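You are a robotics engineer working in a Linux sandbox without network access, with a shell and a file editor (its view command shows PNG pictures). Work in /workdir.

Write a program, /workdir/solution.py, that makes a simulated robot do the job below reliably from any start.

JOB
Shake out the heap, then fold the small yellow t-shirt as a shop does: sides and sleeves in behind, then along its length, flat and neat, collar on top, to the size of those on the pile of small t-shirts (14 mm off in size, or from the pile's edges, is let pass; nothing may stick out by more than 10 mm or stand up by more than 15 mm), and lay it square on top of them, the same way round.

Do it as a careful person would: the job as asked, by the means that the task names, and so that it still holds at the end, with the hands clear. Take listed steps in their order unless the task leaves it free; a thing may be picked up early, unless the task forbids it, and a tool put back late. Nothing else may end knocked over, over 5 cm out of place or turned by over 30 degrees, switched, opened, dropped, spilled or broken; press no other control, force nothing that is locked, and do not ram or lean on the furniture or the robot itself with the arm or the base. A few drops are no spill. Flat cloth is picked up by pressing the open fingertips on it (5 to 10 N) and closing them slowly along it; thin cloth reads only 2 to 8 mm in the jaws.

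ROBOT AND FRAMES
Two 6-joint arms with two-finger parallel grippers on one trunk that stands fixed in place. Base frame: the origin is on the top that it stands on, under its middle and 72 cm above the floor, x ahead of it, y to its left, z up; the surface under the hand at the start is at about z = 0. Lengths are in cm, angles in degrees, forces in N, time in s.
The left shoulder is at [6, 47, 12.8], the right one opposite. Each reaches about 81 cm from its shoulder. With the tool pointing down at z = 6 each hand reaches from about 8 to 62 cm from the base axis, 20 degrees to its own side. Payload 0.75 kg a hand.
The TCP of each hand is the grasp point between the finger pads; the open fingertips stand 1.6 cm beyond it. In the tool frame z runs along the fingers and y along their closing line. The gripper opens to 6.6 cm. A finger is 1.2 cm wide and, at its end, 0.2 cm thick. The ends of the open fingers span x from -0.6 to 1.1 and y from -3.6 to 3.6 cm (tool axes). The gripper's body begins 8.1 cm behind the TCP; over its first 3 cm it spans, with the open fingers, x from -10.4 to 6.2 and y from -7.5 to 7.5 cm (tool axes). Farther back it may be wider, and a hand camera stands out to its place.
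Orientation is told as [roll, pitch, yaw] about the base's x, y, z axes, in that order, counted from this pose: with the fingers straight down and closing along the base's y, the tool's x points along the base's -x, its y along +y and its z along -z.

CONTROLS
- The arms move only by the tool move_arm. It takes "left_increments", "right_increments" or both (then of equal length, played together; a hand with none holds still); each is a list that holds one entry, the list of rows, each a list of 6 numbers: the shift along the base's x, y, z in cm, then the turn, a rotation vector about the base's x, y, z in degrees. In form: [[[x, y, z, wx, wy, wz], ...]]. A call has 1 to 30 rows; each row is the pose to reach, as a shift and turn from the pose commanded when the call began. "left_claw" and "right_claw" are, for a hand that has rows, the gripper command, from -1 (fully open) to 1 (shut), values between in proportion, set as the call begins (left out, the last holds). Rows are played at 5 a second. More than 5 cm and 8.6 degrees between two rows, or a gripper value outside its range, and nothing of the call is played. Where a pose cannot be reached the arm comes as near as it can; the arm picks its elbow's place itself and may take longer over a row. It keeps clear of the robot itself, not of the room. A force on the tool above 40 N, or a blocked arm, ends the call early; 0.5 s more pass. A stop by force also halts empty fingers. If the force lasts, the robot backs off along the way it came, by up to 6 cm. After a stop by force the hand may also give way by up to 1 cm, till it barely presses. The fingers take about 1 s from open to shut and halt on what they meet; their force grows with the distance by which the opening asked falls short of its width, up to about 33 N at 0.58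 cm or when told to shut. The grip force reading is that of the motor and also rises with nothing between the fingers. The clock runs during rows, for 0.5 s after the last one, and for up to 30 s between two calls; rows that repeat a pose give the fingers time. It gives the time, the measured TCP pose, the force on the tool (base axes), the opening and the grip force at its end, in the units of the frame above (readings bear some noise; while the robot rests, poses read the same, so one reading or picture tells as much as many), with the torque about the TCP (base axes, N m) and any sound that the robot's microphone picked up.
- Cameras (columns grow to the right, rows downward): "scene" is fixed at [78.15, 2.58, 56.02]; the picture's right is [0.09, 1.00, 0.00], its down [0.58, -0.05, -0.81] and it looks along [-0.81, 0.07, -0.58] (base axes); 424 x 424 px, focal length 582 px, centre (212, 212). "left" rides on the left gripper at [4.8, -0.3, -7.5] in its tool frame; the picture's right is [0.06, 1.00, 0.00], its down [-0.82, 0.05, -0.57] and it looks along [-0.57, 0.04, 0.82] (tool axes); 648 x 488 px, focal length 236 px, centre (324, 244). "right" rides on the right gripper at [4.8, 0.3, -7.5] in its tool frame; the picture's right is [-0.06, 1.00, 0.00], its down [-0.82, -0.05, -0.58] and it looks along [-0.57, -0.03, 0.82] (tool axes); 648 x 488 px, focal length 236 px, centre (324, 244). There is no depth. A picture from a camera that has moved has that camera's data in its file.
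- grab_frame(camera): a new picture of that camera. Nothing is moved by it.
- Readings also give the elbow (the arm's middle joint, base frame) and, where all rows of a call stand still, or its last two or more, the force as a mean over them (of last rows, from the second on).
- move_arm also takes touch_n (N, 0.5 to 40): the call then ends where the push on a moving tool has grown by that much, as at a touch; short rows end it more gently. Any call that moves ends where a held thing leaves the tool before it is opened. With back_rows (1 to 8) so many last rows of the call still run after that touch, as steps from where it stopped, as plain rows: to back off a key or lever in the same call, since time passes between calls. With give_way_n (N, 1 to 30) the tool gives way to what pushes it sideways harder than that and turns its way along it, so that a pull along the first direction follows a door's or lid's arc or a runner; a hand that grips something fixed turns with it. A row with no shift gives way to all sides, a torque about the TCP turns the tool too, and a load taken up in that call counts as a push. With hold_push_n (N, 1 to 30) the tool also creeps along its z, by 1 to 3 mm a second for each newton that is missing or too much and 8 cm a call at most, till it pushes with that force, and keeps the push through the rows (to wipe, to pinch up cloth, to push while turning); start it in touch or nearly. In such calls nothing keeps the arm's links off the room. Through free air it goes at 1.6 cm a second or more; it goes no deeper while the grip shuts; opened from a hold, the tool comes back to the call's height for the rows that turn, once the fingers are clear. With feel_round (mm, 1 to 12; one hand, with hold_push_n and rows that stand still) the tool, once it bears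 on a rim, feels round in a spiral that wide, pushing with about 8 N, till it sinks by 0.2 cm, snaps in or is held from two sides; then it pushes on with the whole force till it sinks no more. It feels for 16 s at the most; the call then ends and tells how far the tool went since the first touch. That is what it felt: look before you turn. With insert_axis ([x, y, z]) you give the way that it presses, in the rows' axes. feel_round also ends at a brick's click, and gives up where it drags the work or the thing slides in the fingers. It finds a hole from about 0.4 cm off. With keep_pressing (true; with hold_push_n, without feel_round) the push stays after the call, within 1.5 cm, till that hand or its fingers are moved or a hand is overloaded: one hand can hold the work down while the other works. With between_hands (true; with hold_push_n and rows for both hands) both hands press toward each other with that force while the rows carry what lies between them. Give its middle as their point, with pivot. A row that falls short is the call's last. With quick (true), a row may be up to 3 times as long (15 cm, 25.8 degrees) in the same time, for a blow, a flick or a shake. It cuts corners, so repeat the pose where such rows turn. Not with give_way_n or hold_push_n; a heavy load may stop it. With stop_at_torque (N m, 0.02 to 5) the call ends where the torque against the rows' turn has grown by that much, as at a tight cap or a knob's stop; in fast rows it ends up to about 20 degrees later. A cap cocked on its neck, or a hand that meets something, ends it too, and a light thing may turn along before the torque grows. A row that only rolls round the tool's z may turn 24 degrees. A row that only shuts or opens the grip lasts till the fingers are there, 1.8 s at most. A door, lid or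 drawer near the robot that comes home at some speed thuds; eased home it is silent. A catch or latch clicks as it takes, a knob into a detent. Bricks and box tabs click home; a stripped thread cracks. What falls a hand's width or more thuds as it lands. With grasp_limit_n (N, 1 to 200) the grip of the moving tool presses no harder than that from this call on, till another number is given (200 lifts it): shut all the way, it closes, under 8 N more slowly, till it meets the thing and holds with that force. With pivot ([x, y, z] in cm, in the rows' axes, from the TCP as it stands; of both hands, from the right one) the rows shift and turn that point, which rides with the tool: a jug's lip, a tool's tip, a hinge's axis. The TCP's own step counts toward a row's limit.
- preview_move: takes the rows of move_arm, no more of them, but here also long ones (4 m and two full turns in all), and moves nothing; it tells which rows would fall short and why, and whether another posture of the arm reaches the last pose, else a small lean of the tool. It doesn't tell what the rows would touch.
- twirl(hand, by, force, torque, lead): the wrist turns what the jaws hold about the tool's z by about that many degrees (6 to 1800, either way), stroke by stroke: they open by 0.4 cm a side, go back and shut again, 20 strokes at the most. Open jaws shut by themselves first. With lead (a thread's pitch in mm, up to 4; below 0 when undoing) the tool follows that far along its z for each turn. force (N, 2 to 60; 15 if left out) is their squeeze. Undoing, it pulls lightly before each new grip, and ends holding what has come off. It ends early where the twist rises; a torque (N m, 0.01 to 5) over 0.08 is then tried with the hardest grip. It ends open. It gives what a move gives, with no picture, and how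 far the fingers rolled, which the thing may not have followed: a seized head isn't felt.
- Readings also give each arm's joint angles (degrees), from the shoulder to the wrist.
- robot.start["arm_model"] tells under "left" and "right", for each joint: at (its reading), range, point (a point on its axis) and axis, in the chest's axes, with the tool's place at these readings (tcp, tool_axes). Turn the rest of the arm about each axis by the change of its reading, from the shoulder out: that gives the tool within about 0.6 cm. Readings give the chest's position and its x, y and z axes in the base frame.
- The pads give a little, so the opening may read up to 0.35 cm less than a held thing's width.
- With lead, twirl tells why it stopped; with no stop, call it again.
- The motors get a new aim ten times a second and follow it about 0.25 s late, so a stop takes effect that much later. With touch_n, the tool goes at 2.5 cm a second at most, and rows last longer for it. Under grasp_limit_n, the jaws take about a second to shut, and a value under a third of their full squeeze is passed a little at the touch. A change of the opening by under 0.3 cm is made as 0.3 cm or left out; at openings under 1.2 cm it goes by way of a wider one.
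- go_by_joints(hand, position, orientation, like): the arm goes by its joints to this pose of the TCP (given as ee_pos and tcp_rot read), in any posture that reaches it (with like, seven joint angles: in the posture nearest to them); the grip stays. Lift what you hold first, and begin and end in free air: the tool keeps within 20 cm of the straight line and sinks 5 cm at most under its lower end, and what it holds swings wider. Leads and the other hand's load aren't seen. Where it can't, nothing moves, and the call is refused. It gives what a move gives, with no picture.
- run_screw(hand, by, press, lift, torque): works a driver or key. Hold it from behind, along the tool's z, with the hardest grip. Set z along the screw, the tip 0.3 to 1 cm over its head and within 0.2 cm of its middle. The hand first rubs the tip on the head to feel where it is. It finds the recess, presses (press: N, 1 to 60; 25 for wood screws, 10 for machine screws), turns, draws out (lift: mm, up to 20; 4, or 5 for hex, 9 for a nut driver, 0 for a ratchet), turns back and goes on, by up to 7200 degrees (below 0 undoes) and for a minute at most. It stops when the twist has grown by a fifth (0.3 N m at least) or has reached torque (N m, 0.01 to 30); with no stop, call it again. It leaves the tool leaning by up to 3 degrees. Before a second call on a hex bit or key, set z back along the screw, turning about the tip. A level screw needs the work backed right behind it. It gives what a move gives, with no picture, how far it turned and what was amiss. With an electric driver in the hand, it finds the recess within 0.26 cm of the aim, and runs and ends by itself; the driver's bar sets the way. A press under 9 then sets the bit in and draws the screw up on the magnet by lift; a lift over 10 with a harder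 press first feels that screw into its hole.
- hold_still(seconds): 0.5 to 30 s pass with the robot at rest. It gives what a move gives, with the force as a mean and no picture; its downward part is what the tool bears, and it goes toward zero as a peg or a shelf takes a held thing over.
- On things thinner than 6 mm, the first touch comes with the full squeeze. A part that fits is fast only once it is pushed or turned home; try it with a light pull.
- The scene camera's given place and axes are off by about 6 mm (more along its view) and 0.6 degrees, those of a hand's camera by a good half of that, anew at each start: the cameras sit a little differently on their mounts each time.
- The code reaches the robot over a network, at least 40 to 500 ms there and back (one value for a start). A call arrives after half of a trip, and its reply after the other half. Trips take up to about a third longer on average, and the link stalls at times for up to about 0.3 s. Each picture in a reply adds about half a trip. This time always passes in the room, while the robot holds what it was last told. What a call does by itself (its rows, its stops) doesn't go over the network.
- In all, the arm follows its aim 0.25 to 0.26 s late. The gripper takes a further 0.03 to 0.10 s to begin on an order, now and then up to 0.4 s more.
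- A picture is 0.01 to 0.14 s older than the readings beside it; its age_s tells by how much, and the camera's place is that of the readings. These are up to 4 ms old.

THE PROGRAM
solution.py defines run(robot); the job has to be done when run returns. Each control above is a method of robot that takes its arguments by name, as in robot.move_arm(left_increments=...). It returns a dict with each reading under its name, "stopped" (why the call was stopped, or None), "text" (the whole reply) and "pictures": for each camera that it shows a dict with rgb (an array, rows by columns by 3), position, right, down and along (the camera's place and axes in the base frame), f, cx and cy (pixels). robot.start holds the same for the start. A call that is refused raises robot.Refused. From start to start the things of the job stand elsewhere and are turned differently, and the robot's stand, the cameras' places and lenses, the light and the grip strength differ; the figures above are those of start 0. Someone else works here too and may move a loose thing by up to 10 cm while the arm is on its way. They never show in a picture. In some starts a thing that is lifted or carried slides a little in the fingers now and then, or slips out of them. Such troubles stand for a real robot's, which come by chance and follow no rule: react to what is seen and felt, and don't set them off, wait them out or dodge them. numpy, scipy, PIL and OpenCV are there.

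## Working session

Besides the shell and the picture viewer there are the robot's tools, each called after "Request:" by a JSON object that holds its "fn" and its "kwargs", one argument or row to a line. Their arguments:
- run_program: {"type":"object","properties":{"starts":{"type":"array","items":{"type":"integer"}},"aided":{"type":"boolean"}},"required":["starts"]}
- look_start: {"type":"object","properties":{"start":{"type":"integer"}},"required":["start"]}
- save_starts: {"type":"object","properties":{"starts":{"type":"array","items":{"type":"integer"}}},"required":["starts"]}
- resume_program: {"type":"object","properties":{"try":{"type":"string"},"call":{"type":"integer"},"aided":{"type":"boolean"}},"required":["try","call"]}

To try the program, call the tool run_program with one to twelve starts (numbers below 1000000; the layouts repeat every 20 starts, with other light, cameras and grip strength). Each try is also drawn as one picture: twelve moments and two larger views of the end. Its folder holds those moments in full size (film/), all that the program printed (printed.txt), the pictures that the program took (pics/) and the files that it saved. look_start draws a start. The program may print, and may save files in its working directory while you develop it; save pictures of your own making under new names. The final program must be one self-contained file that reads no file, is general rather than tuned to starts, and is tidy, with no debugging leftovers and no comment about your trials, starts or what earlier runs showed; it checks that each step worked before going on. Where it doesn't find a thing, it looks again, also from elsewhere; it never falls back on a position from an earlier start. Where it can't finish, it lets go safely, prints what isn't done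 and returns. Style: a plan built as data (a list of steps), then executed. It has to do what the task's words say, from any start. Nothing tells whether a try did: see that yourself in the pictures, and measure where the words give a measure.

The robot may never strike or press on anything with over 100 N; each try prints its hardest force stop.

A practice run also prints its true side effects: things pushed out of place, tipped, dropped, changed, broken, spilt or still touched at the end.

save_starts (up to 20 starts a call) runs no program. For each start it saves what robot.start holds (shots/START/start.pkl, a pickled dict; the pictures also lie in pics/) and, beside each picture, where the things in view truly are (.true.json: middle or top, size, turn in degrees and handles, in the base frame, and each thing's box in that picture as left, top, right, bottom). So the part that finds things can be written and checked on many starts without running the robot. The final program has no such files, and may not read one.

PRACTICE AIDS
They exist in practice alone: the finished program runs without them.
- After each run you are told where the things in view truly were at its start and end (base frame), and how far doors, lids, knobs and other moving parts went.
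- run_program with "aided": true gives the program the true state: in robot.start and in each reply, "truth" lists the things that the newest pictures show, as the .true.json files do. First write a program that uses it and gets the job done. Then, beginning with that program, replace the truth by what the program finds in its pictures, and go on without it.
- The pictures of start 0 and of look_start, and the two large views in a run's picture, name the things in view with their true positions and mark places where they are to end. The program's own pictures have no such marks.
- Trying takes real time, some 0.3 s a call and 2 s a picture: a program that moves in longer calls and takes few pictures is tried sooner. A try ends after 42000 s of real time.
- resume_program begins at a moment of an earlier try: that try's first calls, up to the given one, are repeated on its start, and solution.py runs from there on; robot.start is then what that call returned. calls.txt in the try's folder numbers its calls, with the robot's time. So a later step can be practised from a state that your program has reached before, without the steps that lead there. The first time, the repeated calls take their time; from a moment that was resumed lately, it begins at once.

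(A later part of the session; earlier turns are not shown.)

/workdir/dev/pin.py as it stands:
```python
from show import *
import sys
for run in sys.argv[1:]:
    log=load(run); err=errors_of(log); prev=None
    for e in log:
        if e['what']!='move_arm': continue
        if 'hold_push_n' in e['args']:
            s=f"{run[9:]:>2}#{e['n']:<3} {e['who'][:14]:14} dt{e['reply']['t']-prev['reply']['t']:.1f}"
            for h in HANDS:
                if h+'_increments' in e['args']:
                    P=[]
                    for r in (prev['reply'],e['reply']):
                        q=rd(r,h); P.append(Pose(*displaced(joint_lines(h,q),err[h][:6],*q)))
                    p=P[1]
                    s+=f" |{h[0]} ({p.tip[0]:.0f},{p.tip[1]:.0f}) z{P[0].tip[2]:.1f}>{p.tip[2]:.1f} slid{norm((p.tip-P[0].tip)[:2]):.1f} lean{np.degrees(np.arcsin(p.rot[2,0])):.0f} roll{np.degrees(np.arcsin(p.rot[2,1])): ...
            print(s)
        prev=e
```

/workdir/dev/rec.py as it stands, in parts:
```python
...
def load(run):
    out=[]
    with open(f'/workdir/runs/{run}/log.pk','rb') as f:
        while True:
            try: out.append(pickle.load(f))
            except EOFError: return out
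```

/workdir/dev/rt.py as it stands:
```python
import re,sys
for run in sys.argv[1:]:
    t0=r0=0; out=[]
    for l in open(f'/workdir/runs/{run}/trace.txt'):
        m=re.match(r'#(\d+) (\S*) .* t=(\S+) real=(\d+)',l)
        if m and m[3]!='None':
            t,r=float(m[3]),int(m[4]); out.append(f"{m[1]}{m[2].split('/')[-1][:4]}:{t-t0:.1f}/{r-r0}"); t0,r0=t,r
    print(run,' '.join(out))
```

View /workdir/view/a.jpg

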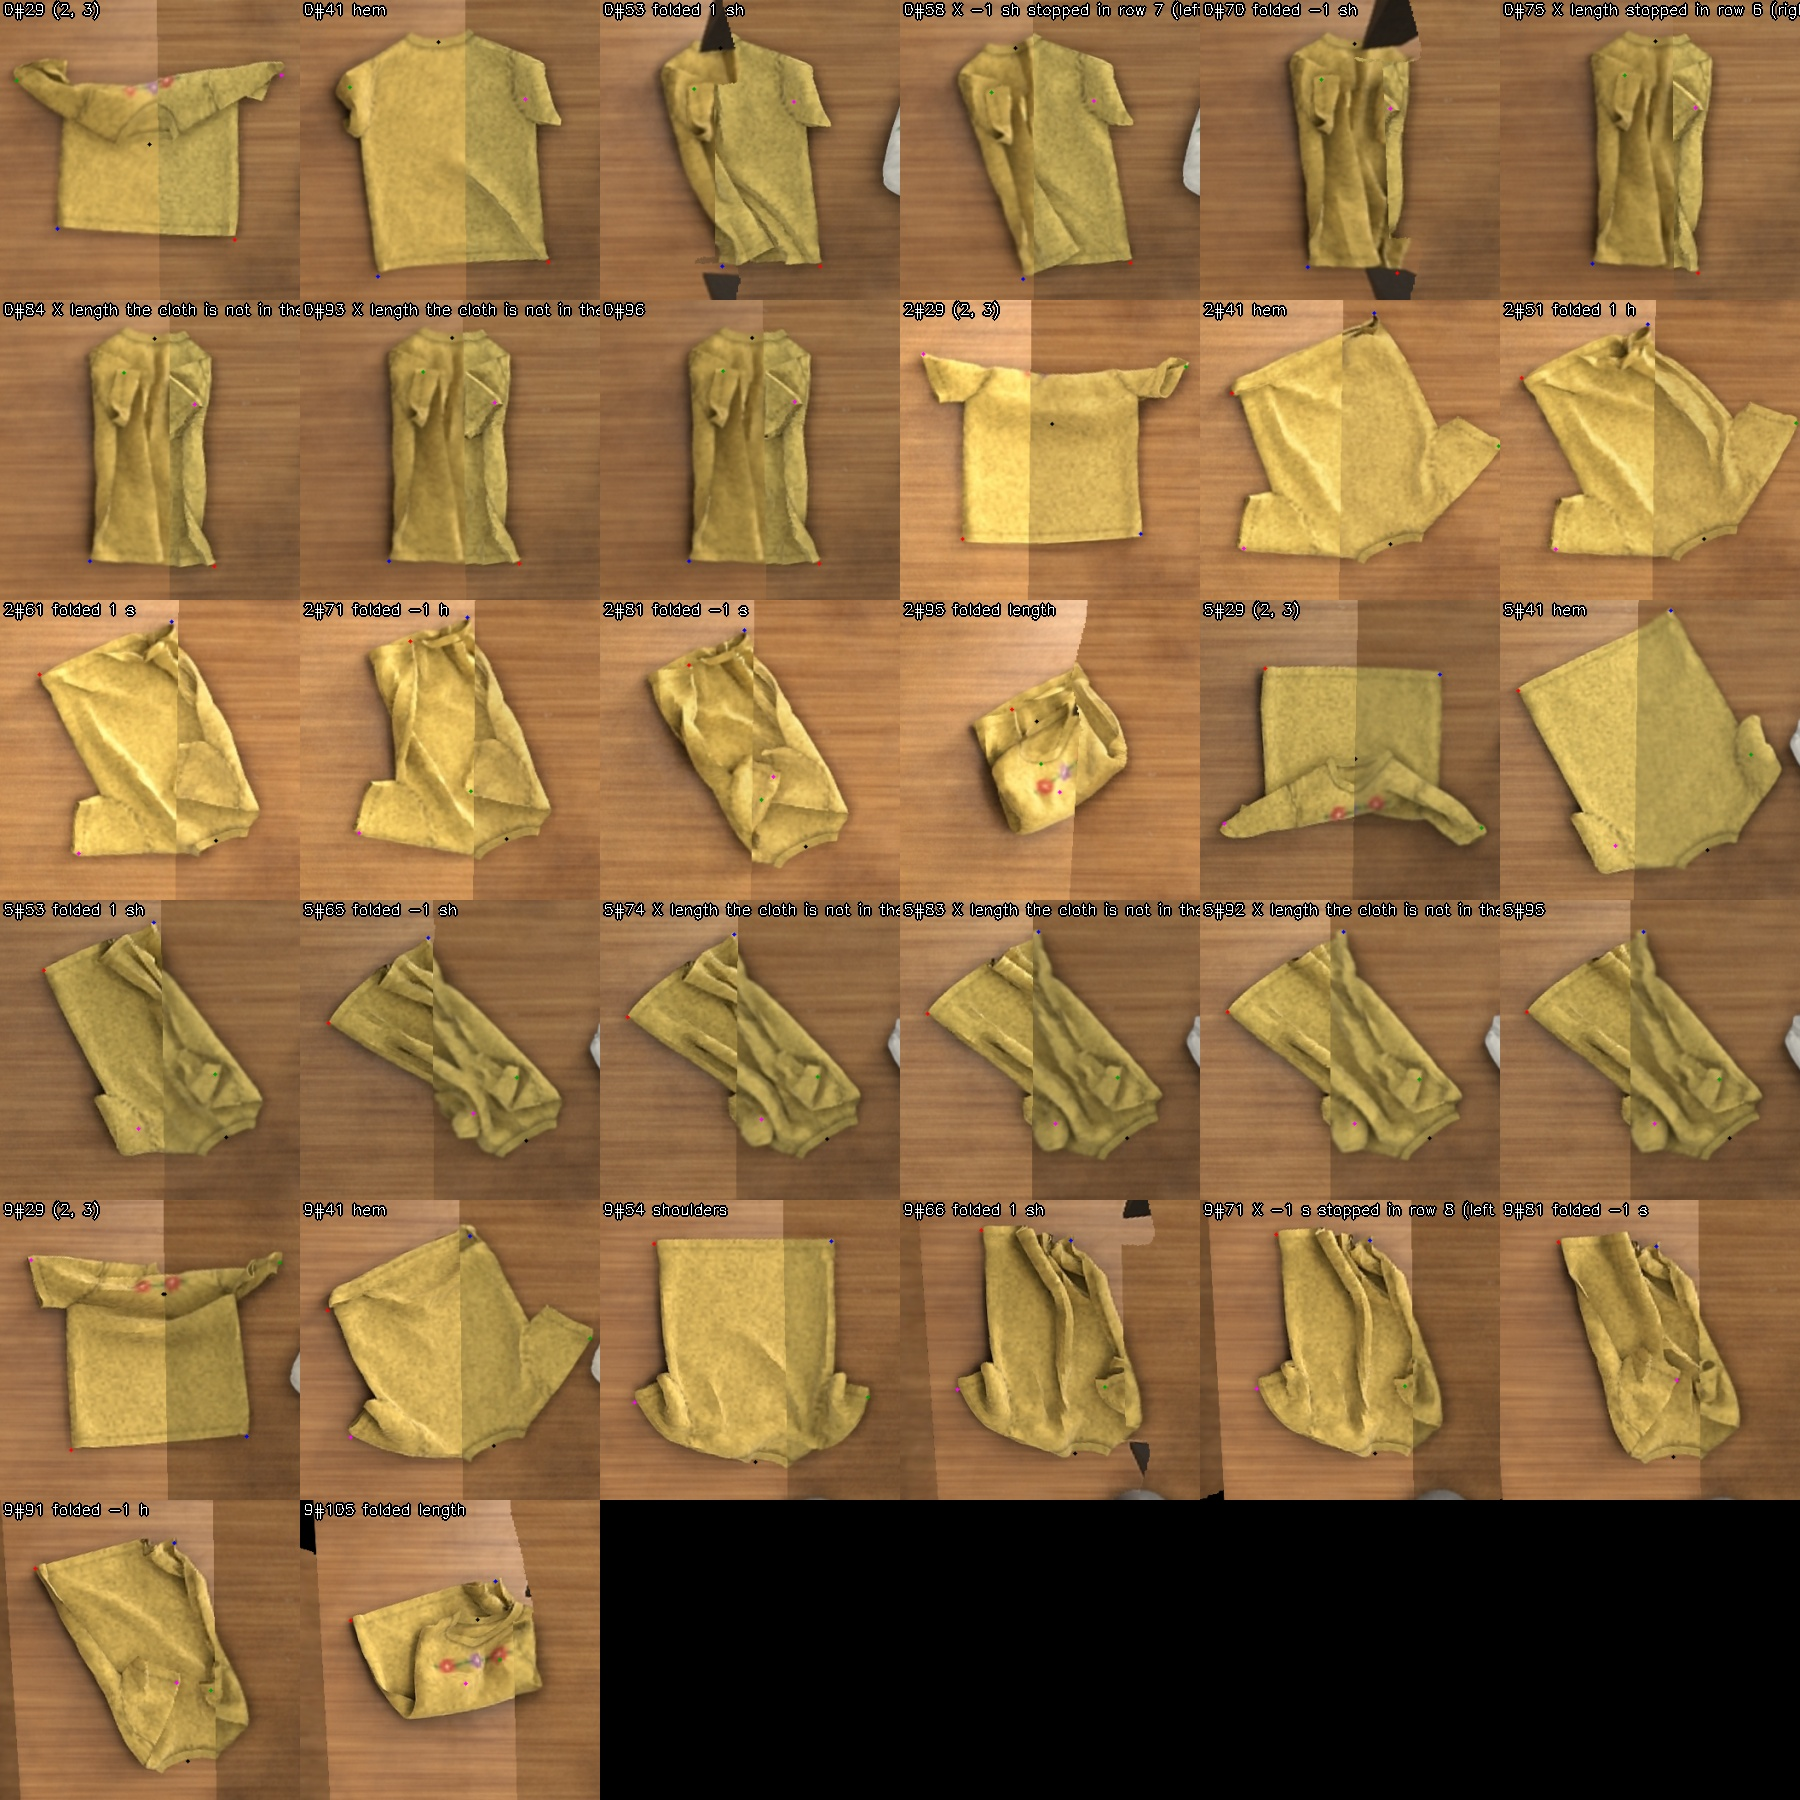

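```bash
cd /workdir/dev; cat > /tmp/q.py <<'E'
import sys; sys.path.insert(0,'/workdir/dev')
from rec import load
import glob,collections
K=collections.Counter(); ex={}
for d in sorted(glob.glob('/workdir/runs/010_*')):
    for e in load(d.split('/')[-1]):
        if e['what']=='move_arm':
            for k,v in e['reply'].items():
                K[k]+=1; ex[k]=(d[-10:],e['n'],e['who'],str(v)[:300])
for k in K: print(K[k],k,ex[k] if K[k]<300 else '')
E
python3 /tmp/q.py; python3 pin.py 010_start0 010_start2 010_start5 010_start9 010_start1 010_start3 | head -70; grep -h "box" ../runs/010_*/trace.txt | head -20; cat show.py
```

```text
817 stopped 
817 text 
817 t 
817 left_ee_pos 
817 left_tcp_rot 
817 left_ft_force 
817 left_torque 
817 left_finger_gap 
817 left_grasp_force 
817 left_joint angles 
817 left_elbow 
817 right_ee_pos 
817 right_tcp_rot 
817 right_ft_force 
817 right_torque 
817 right_finger_gap 
817 right_grasp_force 
817 right_joint angles 
817 right_elbow 
650 left joints allow a turn about the tool's z of 
789 right joints allow a turn about the tool's z of 
817 chest position 
817 chest axes 
817 truth 
817 pictures 
91 left_mean force ('010_start9', 112, 'take', '[-2.39, 1.76, -3.65]')
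91 right_mean force ('010_start9', 112, 'take', '[-0.11, -0.75, 13.91]')
10 left hand out of reach, approached as far as the arm can ('010_start9', 79, 'fold_over/let_go', 'row 7 (row 7: joint 5 at its end (1 is at the shoulder); short by 0.7 cm and 0.0 degrees)')
319 stops so far 
1 stopped in row 7 (left hand) ('010_start0', 55, 'fold_over/take/go', 'the force on the tool passed its limit at 88 N (the readings are from after the stop); the commanded pose is now the measured one')
30 right hand out of reach, approached as far as the arm can ('010_start9', 103, 'let_go', 'row 4 (row 4: joint 2 at its end (1 is at the shoulder); short by 0.9 cm and 0.0 degrees)')
3 stopped in row 6 (right hand) ('010_start3', 72, 'take/go', 'the force on the tool passed its limit at 80 N (the readings are from after the stop); the commanded pose is now the measured one')
1 stopped in row 8 (right hand) ('010_start1', 87, 'take/go', 'the force on the tool passed its limit at 51 N (the readings are from after the stop); the commanded pose is now the measured one')
6 stopped in row 8 (left hand) ('010_start9', 68, 'fold_over/take/go', 'the force on the tool passed its limit at 113 N (the readings are from after the stop); the commanded pose is now the measured one')
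4 stopped in row 7 (right hand) ('010_start6', 99, 'take/go', 'the force on the tool passed its limit at 154 N (the readings are from after the stop); the commanded pose is now the measured one')
1 stopped in row 3 (left hand) ('10_start15', 36, 'fling/carry/go', 'the held thing left the tool; the commanded pose is now the measured one')
1 heard ('010_start4', 115, 'carry/go', 'thud')
1 stopped in row 2 (right hand) ('010_start9', 111, 'take', 'the force on the tool passed its limit at 44 N (the readings are from after the stop); the commanded pose is now the measured one')
 0#17  fling/take     dt6.1 |l (45,15) z0.3>0.2 slid0.2 lean0 roll-1 Fz6>12 g0.29 |r (27,4) z0.4>0.4 slid0.1 lean0 roll0 Fz9>11 g0.43
 0#35  fling/take     dt6.0 |l (24,18) z0.2>0.2 slid0.4 lean1 roll-0 Fz9>11 g0.32 |r (23,-6) z0.5>0.4 slid0.3 lean0 roll0 Fz7>11 g0.4
 0#47  fold_over/take dt2.3 |l (39,22) z0.4>0.4 slid0.4 lean0 roll-0 Fz14>14 g0.29 |r (14,18) z0.9>0.9 slid0.7 lean22 roll0 Fz7>10 g0.29
 0#64  fold_over/take dt2.3 |l (15,-9) z0.2>0.2 slid0.2 lean10 roll0 Fz7>12 g0.25 |r (35,-9) z0.6>0.5 slid0.3 lean0 roll1 Fz5>10 g0.32
 0#81  take           dt2.5 |l (43,13) z0.5>0.5 slid0.7 lean11 roll-0 Fz14>12 g0.22 |r (44,0) z0.8>0.8 slid0.6 lean31 roll-1 Fz6>10 g0.0
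 0#90  take           dt2.6 |l (44,14) z0.5>0.4 slid0.3 lean0 roll0 Fz6>9 g0.25 |r (46,0) z0.9>0.9 slid0.7 lean41 roll-1 Fz8>12 g0.0
 0#107 take           dt6.1 |r (46,15) z1.1>1.1 slid1.8 lean41 roll-0 Fz7>11 g0.25
 2#17  fling/take     dt6.3 |l (40,15) z0.5>0.5 slid0.2 lean-0 roll-1 Fz13>10 g0.32 |r (34,-4) z0.3>0.3 slid0.5 lean1 roll-0 Fz7>12 g0.37
 2#35  fling/take     dt1.8 |l (20,13) z0.3>0.3 slid0.5 lean1 roll-0 Fz10>11 g0.3 |r (21,-10) z0.3>0.3 slid0.3 lean1 roll0 Fz12>12 g0.23
 2#46  fold_over/take dt2.8 |r (47,-1) z0.7>0.7 slid0.8 lean22 roll1 Fz8>11 g0.23
 2#56  fold_over/take dt1.9 |r (34,-15) z0.3>0.4 slid0.3 lean1 roll0 Fz12>11 g0.23
 2#66  fold_over/take dt2.3 |l (40,23) z0.4>0.3 slid0.3 lean0 roll-1 Fz11>12 g0.23
 2#76  fold_over/take dt2.0 |l (19,20) z0.3>0.3 slid0.1 lean-0 roll1 Fz17>11 g0.28
 2#87  take           dt2.7 |l (18,1) z0.8>0.8 slid0.4 lean32 roll-0 Fz8>11 g0.25 |r (25,-9) z0.8>0.7 slid0.3 lean21 roll-1 Fz12>11 g0.32
 5#17  fling/take     dt2.5 |l (40,15) z0.4>0.4 slid0.3 lean-0 roll-1 Fz13>11 g0.32 |r (35,-4) z0.3>0.2 slid0.3 lean0 roll-1 Fz4>12 g0.26
 5#35  fling/take     dt6.2 |l (40,16) z0.2>0.2 slid0.3 lean-0 roll1 Fz9>11 g0.41 |r (40,-8) z0.3>0.3 slid0.3 lean0 roll-1 Fz7>11 g0.52
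 5#47  fold_over/take dt6.1 |l (49,-2) z0.7>0.7 slid0.5 lean32 roll-1 Fz8>11 g0.41 |r (34,-13) z0.7>0.7 slid0.5 lean21 roll0 Fz15>12 g0.29
 5#59  fold_over/take dt2.6 |l (39,19) z0.2>0.2 slid0.1 lean0 roll-0 Fz7>12 g0.23 |r (19,12) z0.9>0.8 slid0.3 lean21 roll1 Fz6>10 g0.32
 5#71  take           dt6.1 |l (16,-7) z0.6>0.6 slid0.3 lean22 roll-0 Fz6>11 g0.0 |r (23,-13) z0.5>0.5 slid0.3 lean-20 roll1 Fz11>12 g0.81
 5#80  take           dt2.5 |l (15,-6) z0.7>0.6 slid0.5 lean22 roll-1 Fz4>10 g0.0 |r (23,-13) z0.5>0.5 slid0.3 lean-21 roll1 Fz14>12 g0.43
 5#89  take           dt1.7 |l (14,-5) z0.7>0.4 slid0.1 lean20 roll-0 Fz3>14 g0.0 |r (23,-13) z0.5>0.5 slid0.2 lean-10 roll1 Fz11>14 g0.49
 5#106 take           dt2.0 |r (15,-18) z0.1>0.1 slid0.0 lean0 roll0 Fz15>16 g0.0
 9#17  fling/take     dt6.2 |l (39,15) z0.4>0.4 slid0.3 lean-0 roll-1 Fz7>10 g0.42 |r (37,-4) z0.2>0.2 slid0.2 lean1 roll-0 Fz8>12 g0.42
 9#35  fling/take     dt6.2 |l (20,16) z0.3>0.3 slid0.4 lean1 roll-0 Fz8>13 g0.48 |r (22,-7) z0.3>0.3 slid0.5 lean1 roll0 Fz11>11 g0.42
 9#47  fling/take     dt6.3 |l (18,9) z0.6>0.6 slid0.5 lean21 roll0 Fz16>10 g0.24 |r (25,-8) z0.3>0.3 slid0.3 lean-0 roll-1 Fz7>11 g0.54
 9#60  fold_over/take dt2.2 |l (42,-3) z0.7>0.6 slid0.4 lean21 roll-1 Fz10>9 g0.24 |r (20,-7) z0.2>0.2 slid0.0 lean0 roll0 Fz8>12 g0.24
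 9#76  fold_over/take dt1.8 |l (20,25) z0.3>0.2 slid0.2 lean0 roll-0 Fz12>14 g0.27
 9#86  fold_over/take dt2.1 |l (40,22) z0.4>0.3 slid0.4 lean0 roll-1 Fz5>12 g0.24
 9#97  take           dt2.8 |l (15,15) z0.5>0.5 slid0.4 lean11 roll0 Fz14>12 g0.45 |r (17,-0) z0.8>0.8 slid0.3 lean31 roll-1 Fz10>11 g0.27
 9#112 take           dt2.8 |r (28,5) z0.2>0.1 slid0.1 lean0 roll3 Fz2>11 g0.0
 1#17  fling/take     dt6.1 |l (45,3) z0.7>0.6 slid0.4 lean12 roll-0 Fz4>11 g0.38 |r (24,8) z0.2>0.2 slid0.2 lean10 roll0 Fz7>12 g0.26
 1#35  fling/take     dt6.1 |l (42,11) z0.4>0.3 slid0.3 lean-0 roll1 Fz7>10 g0.43 |r (40,-13) z0.3>0.2 slid0.2 lean0 roll-1 Fz6>12 g0.32
 1#47  fold_over/take dt2.5 |l (50,-2) z0.9>0.9 slid0.7 lean32 roll-1 Fz5>10 g0.23 |r (30,-17) z0.3>0.3 slid0.3 lean0 roll0 Fz11>11 g0.26
 1#59  fold_over/take dt2.5 |l (39,20) z0.3>0.4 slid0.2 lean0 roll-1 Fz10>12 g0.26 |r (15,11) z0.6>0.5 slid0.2 lean11 roll1 Fz6>10 g0.2
 1#71  take           dt2.1 |l (16,-3) z1.0>0.9 slid0.3 lean31 roll-1 Fz7>11 g0.23 |r (24,-12) z0.4>0.4 slid0.2 lean-0 roll1 Fz12>12 g0.35
 3#17  fling/take     dt6.1 |l (46,13) z0.3>0.2 slid0.2 lean0 roll-0 Fz5>12 g0.29 |r (27,6) z0.1>-0.1 slid0.1 lean10 roll0 Fz4>12 g0.39
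 3#35  fling/take     dt6.1 |l (41,13) z0.2>0.1 slid0.2 lean0 roll1 Fz4>11 g0.28 |r (43,-10) z0.2>-0.0 slid0.4 lean0 roll1 Fz4>10 g0.26
 3#47  fold_over/take dt2.3 |l (36,19) z0.2>0.2 slid0.2 lean1 roll-1 Fz6>10 g0.21 |r (12,12) z0.2>0.0 slid0.3 lean11 roll1 Fz5>12 g0.21
 3#64  fold_over/take dt2.3 |l (12,-15) z0.7>0.7 slid0.3 lean21 roll1 Fz7>11 g0.25 |r (35,-19) z0.1>0.0 slid0.2 lean1 roll0 Fz5>11 g0.21
 3#81  take           dt2.1 |l (39,9) z0.5>0.4 slid0.3 lean0 roll0 Fz10>12 g0.29 |r (40,-5) z0.8>0.6 slid0.5 lean41 roll-1 Fz5>10 g0.24
 3#110 take           dt1.9 |r (26,-3) z0.4>-0.2 slid0.1 lean0 roll-0 Fz9>16 g0.0
  >> box [30.4  6.7  0. ] -179 16.6 32.1 out 1.5 top 3.2 rel [31.6 11.3] -157
  >> box [ 30.3 -35.1   0. ] -59 19.4 0.9 out 5.1 top 5.8 rel [16.2  5.4] -40
  >> box [36.5  5.1  0. ] 31 17.0 16.2 out 3.6 top 5.3 rel [47.7  5.3] 48
  >> box [19.9 -0.5  0. ] -176 19.6 17.2 out 1.0 top 3.7 rel [35.6 -6.4] 147
  >> box [32.4 -0.8  0. ] 30 18.8 23.2 out 2.7 top 5.1 rel [ 27.8 -16.2] -7
  >> box [ 36.9 -33.7   0. ] 40 14.2 17.4 out 2.5 top 7.2 rel [-0.5 -1.4] 7
  >> box [ 36.9 -33.7   0. ] 40 14.4 17.4 out 2.6 top 7.1 rel [-0.4 -1.3] 7
  >> box [28.1  6.3  0. ] 171 16.0 30.3 out 0.9 top 2.8 rel [ 37.4 -11.8] 152
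  >> box [36.2 -0.3  0. ] -57 18.7 27.4 out 1.7 top 4.0 rel [ 28.5 -17.3] -76
  >> box [20.   0.1  0. ] -165 18.8 16.3 out 1.1 top 4.4 rel [40.9  9.9] -164
  >> box [ 28.8 -40.3   0. ] 13 19.7 15.6 out 1.4 top 7.0 rel [5.7 1.9] 31
  >> box [ 29.8 -41.2   0. ] -4 21.8 15.9 out 1.3 top 6.8 rel [5.2 0.7] 14
  >> box [30.2  4.4  0. ] 22 15.5 29.0 out 2.9 top 3.6 rel [23.  20.4] 54
  >> box [ 32.  -26.3   0. ] -159 10.3 20.3 out 2.0 top 7.9 rel [15.5  7.1] -118
  >> box [37.8  6.7  0. ] 23 21.1 16.6 out 0.7 top 4.2 rel [ 45.1 -16.3] 8
  >> box [18.1 -0.9  0. ] -174 20.2 16.7 out 0.9 top 3.8 rel [29.8 13.6] -167
  >> box [37.2  0.6  0. ] -17 16.4 22.4 out 1.6 top 4.1 rel [33.6 -5.1] -10
  >> box [28.7  3.7  0. ] -162 16.3 29.9 out 2.3 top 3.4 rel [51.  -6.9] -168
  >> box [ 22.3 -48.6   0. ] -141 14.0 21.9 out 1.6 top 6.1 rel [14.8  3.9] -148
  >> box [25.5 -2.1  0. ] 38 16.2 39.9 out 1.4 top 3.5 rel [ 24.7 -11.4] 6
from core import *; from rec import load; from mont import mont
import ast, sys
def rd(last,h):
    a=Arms.__new__(Arms); a.state=last; return a.reading(h) if h in HANDS else None
def errors_of(log):
    t=[e['text'] for e in log if e['what']=='say' and e['text'].startswith('cal')]
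    return {k:np.array(v) for k,v in ast.literal_eval(t[-1][t[-1].rindex('{'):]).items()}
def view_of(e,err):
    c,p=next(iter(e['reply']['pictures'].items())); v=View(c,p,rd(e['last'],c),*([e['last'].get(c+'_finger_gap')] if View.__init__.__code__.co_argcount>4 else [])); v.correct(err[c]); v.n=e['n']; v.who=e['who']
    v.truth=next((t for t in e['reply'].get('truth') or [] if 'yellow' in t['name']),None); return v
def looks(log,who=''): return [e for e in log if e['what']=='grab_frame' and who in e['who']]
def top(v,c=(32,4),half=28,s=7,z=0.3):
    X,Y=np.meshgrid(c[0]+half-np.arange(2*half*s)/s,c[1]+half-np.arange(2*half*s)/s,indexing='ij')
    im=np.ascontiguousarray(v.sample(v.rgb[...,::-1],np.stack([X,Y,0*X+z],-1)).astype(np.uint8))
    px=lambda p:(int(round((c[1]+half-p[1])*s)),int(round((c[0]+half-p[0])*s)))
    if getattr(v,'truth',None):
        for p,col in zip(v.truth['own_corners']+[v.truth['neck']],[(0,0,255),(255,0,0),(0,160,0),(255,0,255),(0,0,0)]): cv2.circle(im,px(v.spots(v.pixels(np.array(p)),z)),2,col,-1)
    return im,px
def draw(C,M=None,c=(32,4),half=28,s=7,ends=True):
    ims=[top(v,c,half,s,C.z) for v in C.views[-2:]]; px=ims[0][1]
    X,Y=np.meshgrid(c[0]+half-np.arange(2*half*s)/s,c[1]+half-np.arange(2*half*s)/s,indexing='ij'); G=np.stack([X,Y,0*X+C.z],-1)
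    W=[v.sample(v.open_pixels(),G)*1e6/(1+norm(G-v.place))+1e-9 for v in C.views[-2:]]
    im=np.ascontiguousarray(np.where((W[0]>=W[-1])[...,None],ims[0][0],ims[-1][0]))
    if M is not None:
        for p,w in zip(M.frame.point(M.PLACES)[::2],M.support[::2]): cv2.circle(im,px(p),1,(0,255,0) if w>.6 else (0,0,255),-1)
    if ends:
        for e in C.loose_ends():
            cv2.line(im,px(e.point),px(e.point+2*e.inward),(255,0,0),1); cv2.putText(im,f'{e.worth*10:.0f}',px(e.point-2*e.inward),0,.4,(255,255,255),1)
    return im
def surveys(log,who='survey'):
    err=errors_of(log); L=looks(log,who); out=[]
    for e in L:
        if out and out[-1][-1].n==e['n']-1: out[-1].append(view_of(e,err))
        else: out.append([view_of(e,err)])
    return out
if __name__=='__main__':
    who,cam,cols=sys.argv[1],sys.argv[2],int(sys.argv[3]); ims=[];labs=[]
    for run in sys.argv[4:]:
        log=load(run); err=errors_of(log)
        for e in looks(log,who):
            if cam not in e['args']['camera']: continue
            v=view_of(e,err); ims.append(top(v)[0]); labs.append(f"{run[9:]} #{v.n}")
    mont(ims,'/workdir/view/a.jpg',cols,min(392,1900//cols),labs)
```

```bash
cd /workdir/dev; python3 rt.py 010_start2 010_start9 010_start17; grep -h "stretch" ../runs/010_*/trace.txt | tr '\n' ' ' | sed 's/>> stretch/|/g'; cat t6.py t5.py
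```

```text
010_start2 1cali:1.7/10 4cali:3.1/23 7cali:2.8/22 10cali:2.9/23 13go:9.8/74 16take:2.8/106 17take:6.3/654 18go:2.1/209 19go:1.3/102 20go:1.0/89 21go:1.2/93 22go:1.1/89 23go:1.2/66 24flin:1.7/101 26go:3.7/216 27let_:2.7/104 28park:2.7/21 31go:3.5/19 34take:2.9/22 35take:1.8/66 36go:2.3/100 38go:4.1/144 39let_:3.6/103 40park:2.2/35 43go:3.6/32 45take:1.9/33 46take:2.8/95 47go:1.9/75 49let_:3.1/96 50park:2.6/22 53go:3.4/15 55take:2.1/21 56take:1.9/51 57go:3.7/113 59let_:3.2/85 60park:2.1/8 63go:3.8/29 65take:2.0/29 66take:2.3/74 67go:2.5/78 69let_:7.6/273 70park:2.3/17 73go:3.5/28 75take:2.1/36 76take:2.0/116 77go:3.4/198 79let_:3.0/223 80park:2.1/17 83go:3.9/27 86take:2.6/76 87take:2.7/222 88go:2.3/200 90go:2.7/232 93let_:4.0/401 94park:2.7/150 97go:4.2/37 99go:3.0/25 101let_:3.8/30 102park:1.8/14
010_start9 1cali:1.7/12 4cali:3.0/24 7cali:2.6/20 10cali:2.5/20 13go:9.9/79 16take:2.5/90 17take:6.2/587 18go:2.3/225 19go:1.0/94 20go:1.3/91 21go:1.0/59 22go:1.1/65 23go:1.0/68 24flin:1.6/93 26go:3.6/221 27let_:2.6/103 28park:2.7/19 31go:3.1/25 34take:2.7/39 35take:6.2/257 36go:2.2/86 38go:3.8/144 39let_:2.6/81 40park:2.0/11 43go:3.4/26 46take:2.3/38 47take:6.3/283 48go:2.2/70 49flin:1.6/39 51go:4.0/123 52let_:3.2/86 53park:1.8/13 56go:3.5/23 59take:2.3/27 60take:2.2/88 61go:3.0/130 64let_:7.2/532 65park:3.0/154 68go:3.6/74 69let_:2.2/121 70park:2.0/14 73go:3.4/28 75take:2.0/56 76take:1.8/210 77go:3.2/288 79let_:2.9/232 80park:2.4/32 83go:3.4/29 85take:1.7/36 86take:2.1/163 87go:2.0/153 89let_:2.9/190 90park:2.2/19 93go:3.1/29 96take:2.5/65 97take:2.8/249 98go:2.3/221 100go:2.5/230 103let_:3.1/291 104park:2.6/110 107go:2.9/24 109go:3.4/134 111take:1.5/117 112take:2.8/187 113let_:2.6/128 114park:2.2/17
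010_start17 1cali:1.5/11 4cali:2.4/18 7cali:2.0/18 10cali:1.9/18 13go:9.2/94 16take:1.8/80 17take:2.0/197 18go:1.9/160 19go:0.8/64 20go:0.9/68 21go:0.8/75 22go:0.9/85 23go:0.8/83 24flin:1.4/126 26go:3.2/259 27let_:3.5/211 28park:2.9/22 31go:2.6/23 34take:1.8/45 35take:6.1/387 36go:2.0/67 38go:3.8/109 39let_:2.5/89 40park:1.8/13 43go:3.2/26 46take:1.8/40 47take:6.1/304 48go:2.4/135 51let_:7.2/234 52park:2.6/17 55go:3.4/61 58take:1.7/59 59take:6.0/311 60go:2.5/196 63let_:2.7/214 64park:2.6/44 67go:3.0/57 68let_:2.3/137 69park:2.0/16 72go:3.0/27 75take:1.8/49 76take:6.1/510 77let_:3.3/285 78park:2.0/17 81go:3.1/28 84take:1.8/58 85take:2.3/175 86let_:2.4/200 87park:2.0/15 90park:1.6/16 93go:3.2/27 95go:1.5/13 97go:2.7/23 99go:2.6/22 101take:1.5/46 102take:6.1/529 103go:4.6/455 106go:2.7/263 109go:3.0/318 112go:3.4/315 115let_:2.9/142 116go:1.9/27 118go:1.9/13 120go:2.3/19 122go:1.8/11 124park:1.2/7
  | 24.3 24.3 -0.03   | 27.8 28.1 -0.29   | 31.3 31.1 0.17   | 34.8 35.2 -0.44   | 36 36.0 -0.04   | 23.9 23.4 0.55   | 27.4 26.5 0.87   | 30.9 30.6 0.27   | 34.4 34.2 0.24   | 36 35.1 0.94   | 19.4 18.9 0.48   | 22.9 22.4 0.47   | 26.4 26.5 -0.16   | 29.9 29.7 0.14   | 33.4 32.0 1.36   | 36 33.8 2.17   | 23.8 24.6 -0.81   | 27.3 27.2 0.06   | 30.8 30.8 -0.0   | 34.3 34.4 -0.1   | 36 36.0 0.01   | 24.5 25.0 -0.42   | 28.0 28.2 -0.13   | 31.5 31.7 -0.18   | 35.0 35.4 -0.33   | 36 36.3 -0.32   | 23.9 23.3 0.6   | 27.4 27.3 0.09   | 30.9 30.7 0.18   | 34.4 34.0 0.39   | 36 35.7 0.28   | 24.0 24.7 -0.69   | 27.5 27.7 -0.22   | 31.0 30.4 0.62   | 34.5 35.1 -0.55   | 36 36.5 -0.49   | 24.0 23.3 0.75   | 27.5 27.2 0.38   | 31.0 31.1 -0.08   | 34.5 34.6 -0.07   | 36 35.5 0.51   | 24.0 24.7 -0.75   | 27.5 27.3 0.19   | 31.0 30.7 0.27   | 34.5 34.2 0.27   | 36 35.8 0.19   | 24.0 23.6 0.32   |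 27.5 27.7 -0.2   | 31.0 30.8 0.15   | 34.5 33.8 0.63   | 36 35.7 0.32   | 24.1 23.2 0.91   | 27.6 27.0 0.59   | 31.1 30.3 0.77   | 34.6 33.8 0.77   | 36 34.9 1.09   | 23.8 23.8 0.06   | 27.3 27.5 -0.19   | 30.8 30.6 0.17   | 34.3 34.4 -0.09   | 36 35.8 0.23 from t3 import *
for up in map(int,sys.argv[1:]):
    for y0 in(1,4,8):
        F=Frame(np.array([30,y0,0])+17*heading(up),up)
        print(up,y0,'|',' | '.join(side(F,s,0,90)[:70] for s in (1,-1)),flush=True)
from t3 import *
import ex
class Stop(Exception): pass
class Probe:
    def take(s,C,G,route,**k):
        cnt.clear(); t=time.time()
        try:
            g,y,p=choose_holds(G,route); L=route_poses(p,y,route(g))
            raise Stop(' '.join(f"{h[0]}{np.round(g[h].point[:2])} "+'/'.join(f"{np.degrees(np.arccos(min(q[h].rot[2,2],1))):.0f}" for q in [p]+L) for h in g)+f' {time.time()-t:.1f}s')
        except Setback: raise Stop('FAIL '+str([[len(holds(h,g)) for h in HANDS] for g in G])+str(cnt.most_common(2))+f' {time.time()-t:.1f}s')
def hem(F,goal,cross=False):
    G=[Grip(F.point((11.7,33.2),s),F.up+s*45,45,3.5) for s in(1,-1)]
    try: ex.fling(Probe(),None,G,23.5,33,lambda g:None if cross and g['left'].point[1]>g['right'].point[1] else goal,0)
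    except Stop as e: return str(e)
fr=lambda x,y,up:Frame(np.array([x,y,0])+17*heading(up),up)
if __name__=='__main__':
  for y1 in (2,4,6):
    for F in (fr(26,5,180),fr(37,5,0),fr(30.5,y1,234)): print(y1,F.up,hem(F,(np.array([30.5,y1,0]),54)))
    print('cross',hem(fr(31,4,122),(np.array([30.5,y1,0]),54),True))
  for F in (fr(26,5,180),fr(37,5,0),fr(30.5,4,234)): print('side',hem(F,(np.array([31,4,0]),-58)))
```

```bash
cd /workdir/dev; cat > /tmp/q.py <<'E'
import sys; sys.path.insert(0,'/workdir/dev')
from rec import load
import glob,collections
for d in sorted(glob.glob('/workdir/runs/010_*')):
    L=load(d.split('/')[-1])
    for e in L:
        if e['what']=='move_arm':
            for k,v in e['reply'].items():
                if 'reach' in k:
                    h=k.split()[0]; r=e['reply']
                    print(d[-7:],e['n'],e['who'],len(e['args'][h+'_increments'][0]),h,r[h+'_ee_pos'],r[h+'_tcp_rot'],[round(x) for x in r[h+'_joint angles']],v.replace('(1 is at the shoulder)','')[:110])
import json; print(json.dumps(L[0]['reply']['arm_model'])[:1800])
E
python3 /tmp/q.py
```

```text
_start0 51 fold_over/let_go 7 left [39.16, 7.8, 2.41] [32.2, 1.9, -0.7] [56, 69, 0, 18, -19, 119, 49] row 4 (row 4: joint 2 at its end ; short by 0.6 cm and 0.0 degrees)
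_start0 68 fold_over/let_go 7 right [32.13, 3.12, 2.35] [-15.4, -5.5, 8.4] [67, 69, 0, 15, -13, 107, 56] row 4 (row 4: joint 2 at its end ; short by 1.7 cm and 0.0 degrees)
_start0 100 measure/look_round/go 10 right [25.81, 3.07, 17.78] [15.8, 37.6, -98.1] [72, 12, 0, 93, -16, 37, -175] row 5 (row 5: joint 6 at its end ; short by 2.1 cm and 19.0 degrees)
_start0 102 measure/look_round/go 9 right [25.8, 3.06, 17.76] [15.7, 37.6, -98.1] [72, 12, 0, 93, -16, 36, -175] row 1 (row 1: joint 6 at its end ; short by 3.1 cm and 18.0 degrees)
_start0 117 carry/go 8 right [20.67, -39.81, 3.7] [20.9, -6.2, -7.2] [2, -33, 0, 162, 28, 45, -11] row 1 (row 1: the arm would meet the robot's body; short by 1.8 cm and 3.0 degrees)
_start0 120 let_go 7 right [20.74, -39.85, 3.87] [20.8, -7.0, -7.0] [2, -34, 0, 162, 28, 45, -11] row 2 (row 2: the arm would meet the robot's body; short by 0.4 cm and 0.0 degrees)
_start1 77 let_go 7 right [44.55, 3.14, 3.98] [7.5, 16.7, -50.3] [48, 66, 0, 17, 15, 87, 100] row 4 (row 4: joint 2 at its end ; short by 1.9 cm and 0.0 degrees)
start10 52 fold_over/let_go 7 left [36.95, 1.2, 2.37] [17.9, -5.2, 4.9] [60, 70, 0, 13, -13, 111, 63] row 4 (row 4: joint 2 at its end ; short by 0.7 cm and 0.0 degrees)
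start10 69 fold_over/let_go 7 right [39.32, 2.06, 3.97] [-12.8, -14.4, 7.8] [62, 67, 0, 15, -19, 99, 53] row 4 (row 4: joint 2 at its end ; short by 0.6 cm and 0.0 degrees)
start12 49 let_go 7 left [39.9, 4.9, 8.79] [18.3, -5.4, 7.8] [56, 62, 0, 16, -14, 116, 60] row 7 (row 7: the arm is stretched; short by 2.2 cm and 0.0 degrees)
start12 61 fold_over/let_go 7 right [32.51, 5.15, 2.67] [-14.2, -15.2, 8.2] [70, 70, 0, 13, -20, 102, 60] row 4 (row 4: joint 2 at its end ; short by 0.7 cm and 0.0 degrees)
start12 103 measure/look_round/go 9 right [39.47, -1.66, 15.58] [28.7, 39.5, -93.3] [56, 16, 0, 96, -20, 23, 175] row 5 (row 5: joint 6 at its end ; short by 0.5 cm and 9.0 degrees)
start12 105 measure/look_round/go 5 right [39.5, -1.81, 15.68] [28.4, 39.8, -94.1] [56, 16, 0, 96, -20, 23, 176] row 1 (row 1: joint 6 at its end ; short by 3.5 cm and 16.0 degrees)
start12 107 measure/look_round/go 8 right [39.56, -1.88, 15.7] [28.3, 39.8, -94.1] [56, 15, 0, 96, -20, 23, 176] row 1 (row 1: joint 6 at its end ; short by 3.8 cm and 17.0 degrees)
start15 74 fold_over/let_go 7 left [39.42, 5.19, 2.2] [24.6, -3.3, 4.9] [57, 70, 0, 14, -16, 116, 58] row 4 (row 4: joint 2 at its end ; short by 1.6 cm and 0.0 degrees)
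start15 91 fold_over/let_go 7 right [34.76, 4.96, 5.61] [-14.7, -18.0, 14.3] [69, 66, 0, 16, -23, 99, 53] row 7 (row 7: joint 2 at its end ; short by 4.0 cm and 0.0 degrees)
start15 138 measure/look_round/go 10 right [37.21, -41.55, 23.1] [3.5, 17.6, -163.0] [11, -20, 0, 111, -2, 70, 175] row 7 (row 7: joint 6 at its end ; short by 2.1 cm and 20.0 degrees)
start15 152 measure/look_round/go 10 right [36.43, -49.57, 23.45] [0.9, 17.5, 179.4] [-5, -22, 0, 112, 0, 72, 175] row 7 (row 7: joint 6 at its end ; short by 2.0 cm and 20.0 degrees)
start17 51 fold_over/let_go 7 right [22.5, 1.93, 6.16] [-31.9, 2.0, 29.1] [78, 66, 0, 17, -22, 121, 41] row 6 (row 6: joint 2, 5 at its end ; short by 0.7 cm and 0.0 degrees)
start17 63 fold_over/let_go 7 left [42.91, 13.06, 6.06] [31.2, -1.9, 25.1] [47, 67, 0, 16, -13, 126, 67] row 6 (row 6: joint 5 at its end ; short by 1.1 cm and 0.0 degrees)
start17 122 measure/look_round/go 11 right [40.63, -25.85, 20.55] [-7.1, 34.6, -158.4] [30, -12, 0, 114, 3, 42, -175] row 5 (row 5: joint 6 at its end ; short by 2.3 cm and 16.0 degrees)
start17 124 park 10 right [40.63, -25.84, 20.55] [-6.8, 35.0, -157.9] [30, -12, 0, 114, 3, 42, -176] row 1 (row 1: joint 6 at its end ; short by 2.4 cm and 18.0 degrees)
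_start2 93 let_go 7 right [46.25, 4.32, 5.15] [-11.2, -29.0, 128.4] [44, 68, 0, 15, 27, 82, -82] row 4 (row 4: joint 2 at its end ; short by 0.8 cm and 0.0 degrees)
_start3 51 fold_over/let_go 7 left [35.61, -3.78, 3.05] [2.4, 1.3, -0.3] [60, 68, 0, 14, 0, 101, 59] row 5 (row 5: joint 2 at its end ; short by 1.8 cm and 0.0 degrees)
_start3 68 fold_over/let_go 7 right [29.33, 7.05, 4.51] [-1.3, 0.5, 9.2] [67, 64, 0, 18, 0, 99, 58] row 6 (row 6: the arm is stretched; short by 3.2 cm and 0.0 degrees)
_start4 51 fold_over/let_go 7 left [36.7, 2.84, 3.03] [23.3, -6.3, 6.0] [60, 69, 0, 14, -16, 115, 63] row 4 (row 4: joint 2 at its end ; short by 1.5 cm and 0.0 degrees)
_start4 68 fold_over/let_go 7 right [30.81, 2.26, 2.36] [-21.4, -2.0, 19.4] [69, 70, 0, 14, -16, 111, 46] row 4 (row 4: joint 2 at its end ; short by 0.7 cm and 0.0 degrees)
_start4 118 carry/go 8 right [17.47, -55.75, 6.9] [15.6, -16.5, -5.9] [-68, -32, 0, 154, 24, 66, -76] row 6 (row 6: the arm would meet the robot's body; short by 1.6 cm and 3.0 degrees)
_start4 126 measure/look_round/go 9 right [33.38, -50.87, 21.57] [-16.8, 12.6, 151.6] [-18, -26, 0, 120, 15, 71, -175] row 6 (row 6: joint 6 at its end ; short by 2.3 cm and 15.0 degrees)
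_start4 128 measure/look_round/go 7 right [33.46, -50.86, 21.6] [-16.8, 12.7, 151.9] [-18, -26, 0, 120, 15, 71, -175] row 1 (row 1: joint 6 at its end ; short by 3.8 cm and 18.0 degrees)
_start4 130 park 9 right [33.46, -50.79, 21.68] [-16.9, 12.7, 152.1] [-18, -26, 0, 120, 15, 71, -175] row 1 (row 1: joint 6 at its end ; short by 3.1 cm and 17.0 degrees)
_start6 49 fold_over/let_go 7 left [13.07, -1.33, 8.08] [30.7, -2.2, 0.4] [84, 60, 0, 25, -6, 125, 82] row 7 (row 7: joint 5 at its end ; short by 3.0 cm and 0.0 degrees)
_start6 67 fold_over/let_go 7 left [35.76, 1.79, 2.51] [22.4, -6.7, 5.0] [62, 70, 0, 13, -16, 114, 64] row 4 (row 4: joint 2 at its end ; short by 1.3 cm and 0.0 degrees)
_start6 77 fold_over/let_go 7 right [11.33, 0.88, 8.78] [-32.6, -2.5, 5.8] [86, 59, 0, 27, -9, 126, 78] row 7 (row 7: joint 5 at its end ; short by 3.1 cm and 1.0 degrees)
_start6 95 fold_over/let_go 7 right [29.38, -0.67, 2.64] [-28.9, -4.0, 0.9] [68, 71, 0, 14, -16, 121, 63] row 4 (row 4: joint 2 at its end ; short by 1.6 cm and 0.0 degrees)
_start6 141 measure/look_round/go 9 right [38.45, -30.84, 22.84] [2.3, 15.5, -147.6] [27, -10, 0, 102, -1, 72, 175] row 6 (row 6: joint 6 at its end ; short by 0.8 cm and 8.0 degrees)
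_start6 143 measure/look_round/go 10 right [17.12, -23.01, 22.96] [-34.0, 34.9, -10.9] [56, 9, 0, 91, 15, 125, 59] row 9 (row 9: joint 5 at its end ; short by 2.6 cm and 17.0 degrees)
_start9 64 fold_over/let_go 7 right [19.57, 9.61, 2.1] [-5.6, -4.3, -2.3] [78, 69, 0, 14, -5, 102, 80] row 4 (row 4: joint 2 at its end ; short by 1.5 cm and 0.0 degrees)
_start9 79 fold_over/let_go 7 left [23.65, 3.17, 10.23] [33.2, -1.2, 9.4] [71, 55, 0, 32, -8, 126, 78] row 7 (row 7: joint 5 at its end ; short by 0.7 cm and 0.0 degrees)
_start9 103 let_go 7 right [41.56, 4.59, 4.19] [6.3, -24.1, 106.6] [48, 68, 0, 16, 24, 89, -59] row 4 (row 4: joint 2 at its end ; short by 0.9 cm and 0.0 degrees)
{"left": {"at": [49.0, -1.38, 0.0, 72.44, 0.0, 109.67, 48.85], "range": [[-175.0, 175.0], [-104.0, 70.0], [0.0, 0.0], [2.0, 178.0], [-175.0, 175.0], [-105.0, 126.0], [-175.0, 175.0]], "point": [[6.0, 47.0, -4.8], [6.0, 47.0, 0.0], [6.0, 47.0, 0.0], [9.43, 43.05, 30.14], [21.84, 28.78, 36.63], [28.04, 21.64, 39.88], [27.96, 21.74, 29.41]], "axis": [[0.0, 0.0, -1.0], [0.7548, 0.656, 0.0], [0.0, 0.0, 0.0], [0.7548, 0.656, 0.0], [-0.6205, 0.7139, -0.3247], [0.7548, 0.656, -0.0001], [0.0083, -0.0094, 0.9999]], "slides": [false, false, false, false, false, false, false], "tcp": [27.89, 21.83, 19.91], "tool_axes": [[-1.0, 0.0019, 0.0075], [0.002, 1.0, 0.0094], [-0.0075, 0.0094, -0.9999]]}, "right": {"at": [53.73, 26.08, 0.0, 53.65, 0.04, 101.13, 53.36], "range": [[-175.0, 175.0], [-104.0, 70.0], [0.0, 0.0], [2.0, 178.0], [-175.0, 175.0], [-105.0, 126.0], [-175.0, 175.0]], "point": [[6.0, -47.0, -4.8], [6.0, -47.0, 0.0], [6.0, -47.0, 0.0], [16.97, -32.05, 24.33], [28.61, -16.19, 27.9], [34.43, -8.26, 29.68], [34.33, -8.38, 19.21]], "axis": [[0.0, 0.0, 1.0], [-0.8062, 0.5916, 0.0], [0.0, 0.0, 0.0], [-0.8062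, 0.5916, 0.0], [0.5821, 0.7933, 0.1783], [-0.8063, 0.5915, 0.0007], [-0.0095, -0.0117, -0.9999]], "slides": [false, false, false, false, false, false, false], "tcp": [34.25, -8.49, 9.71], "tool_axes": [[-0.9999, -0.0057, 0.0088], [-0.0058, 0.9999, -0.0117], [-0.0087, -0.0117, -0.9999]]}}
```

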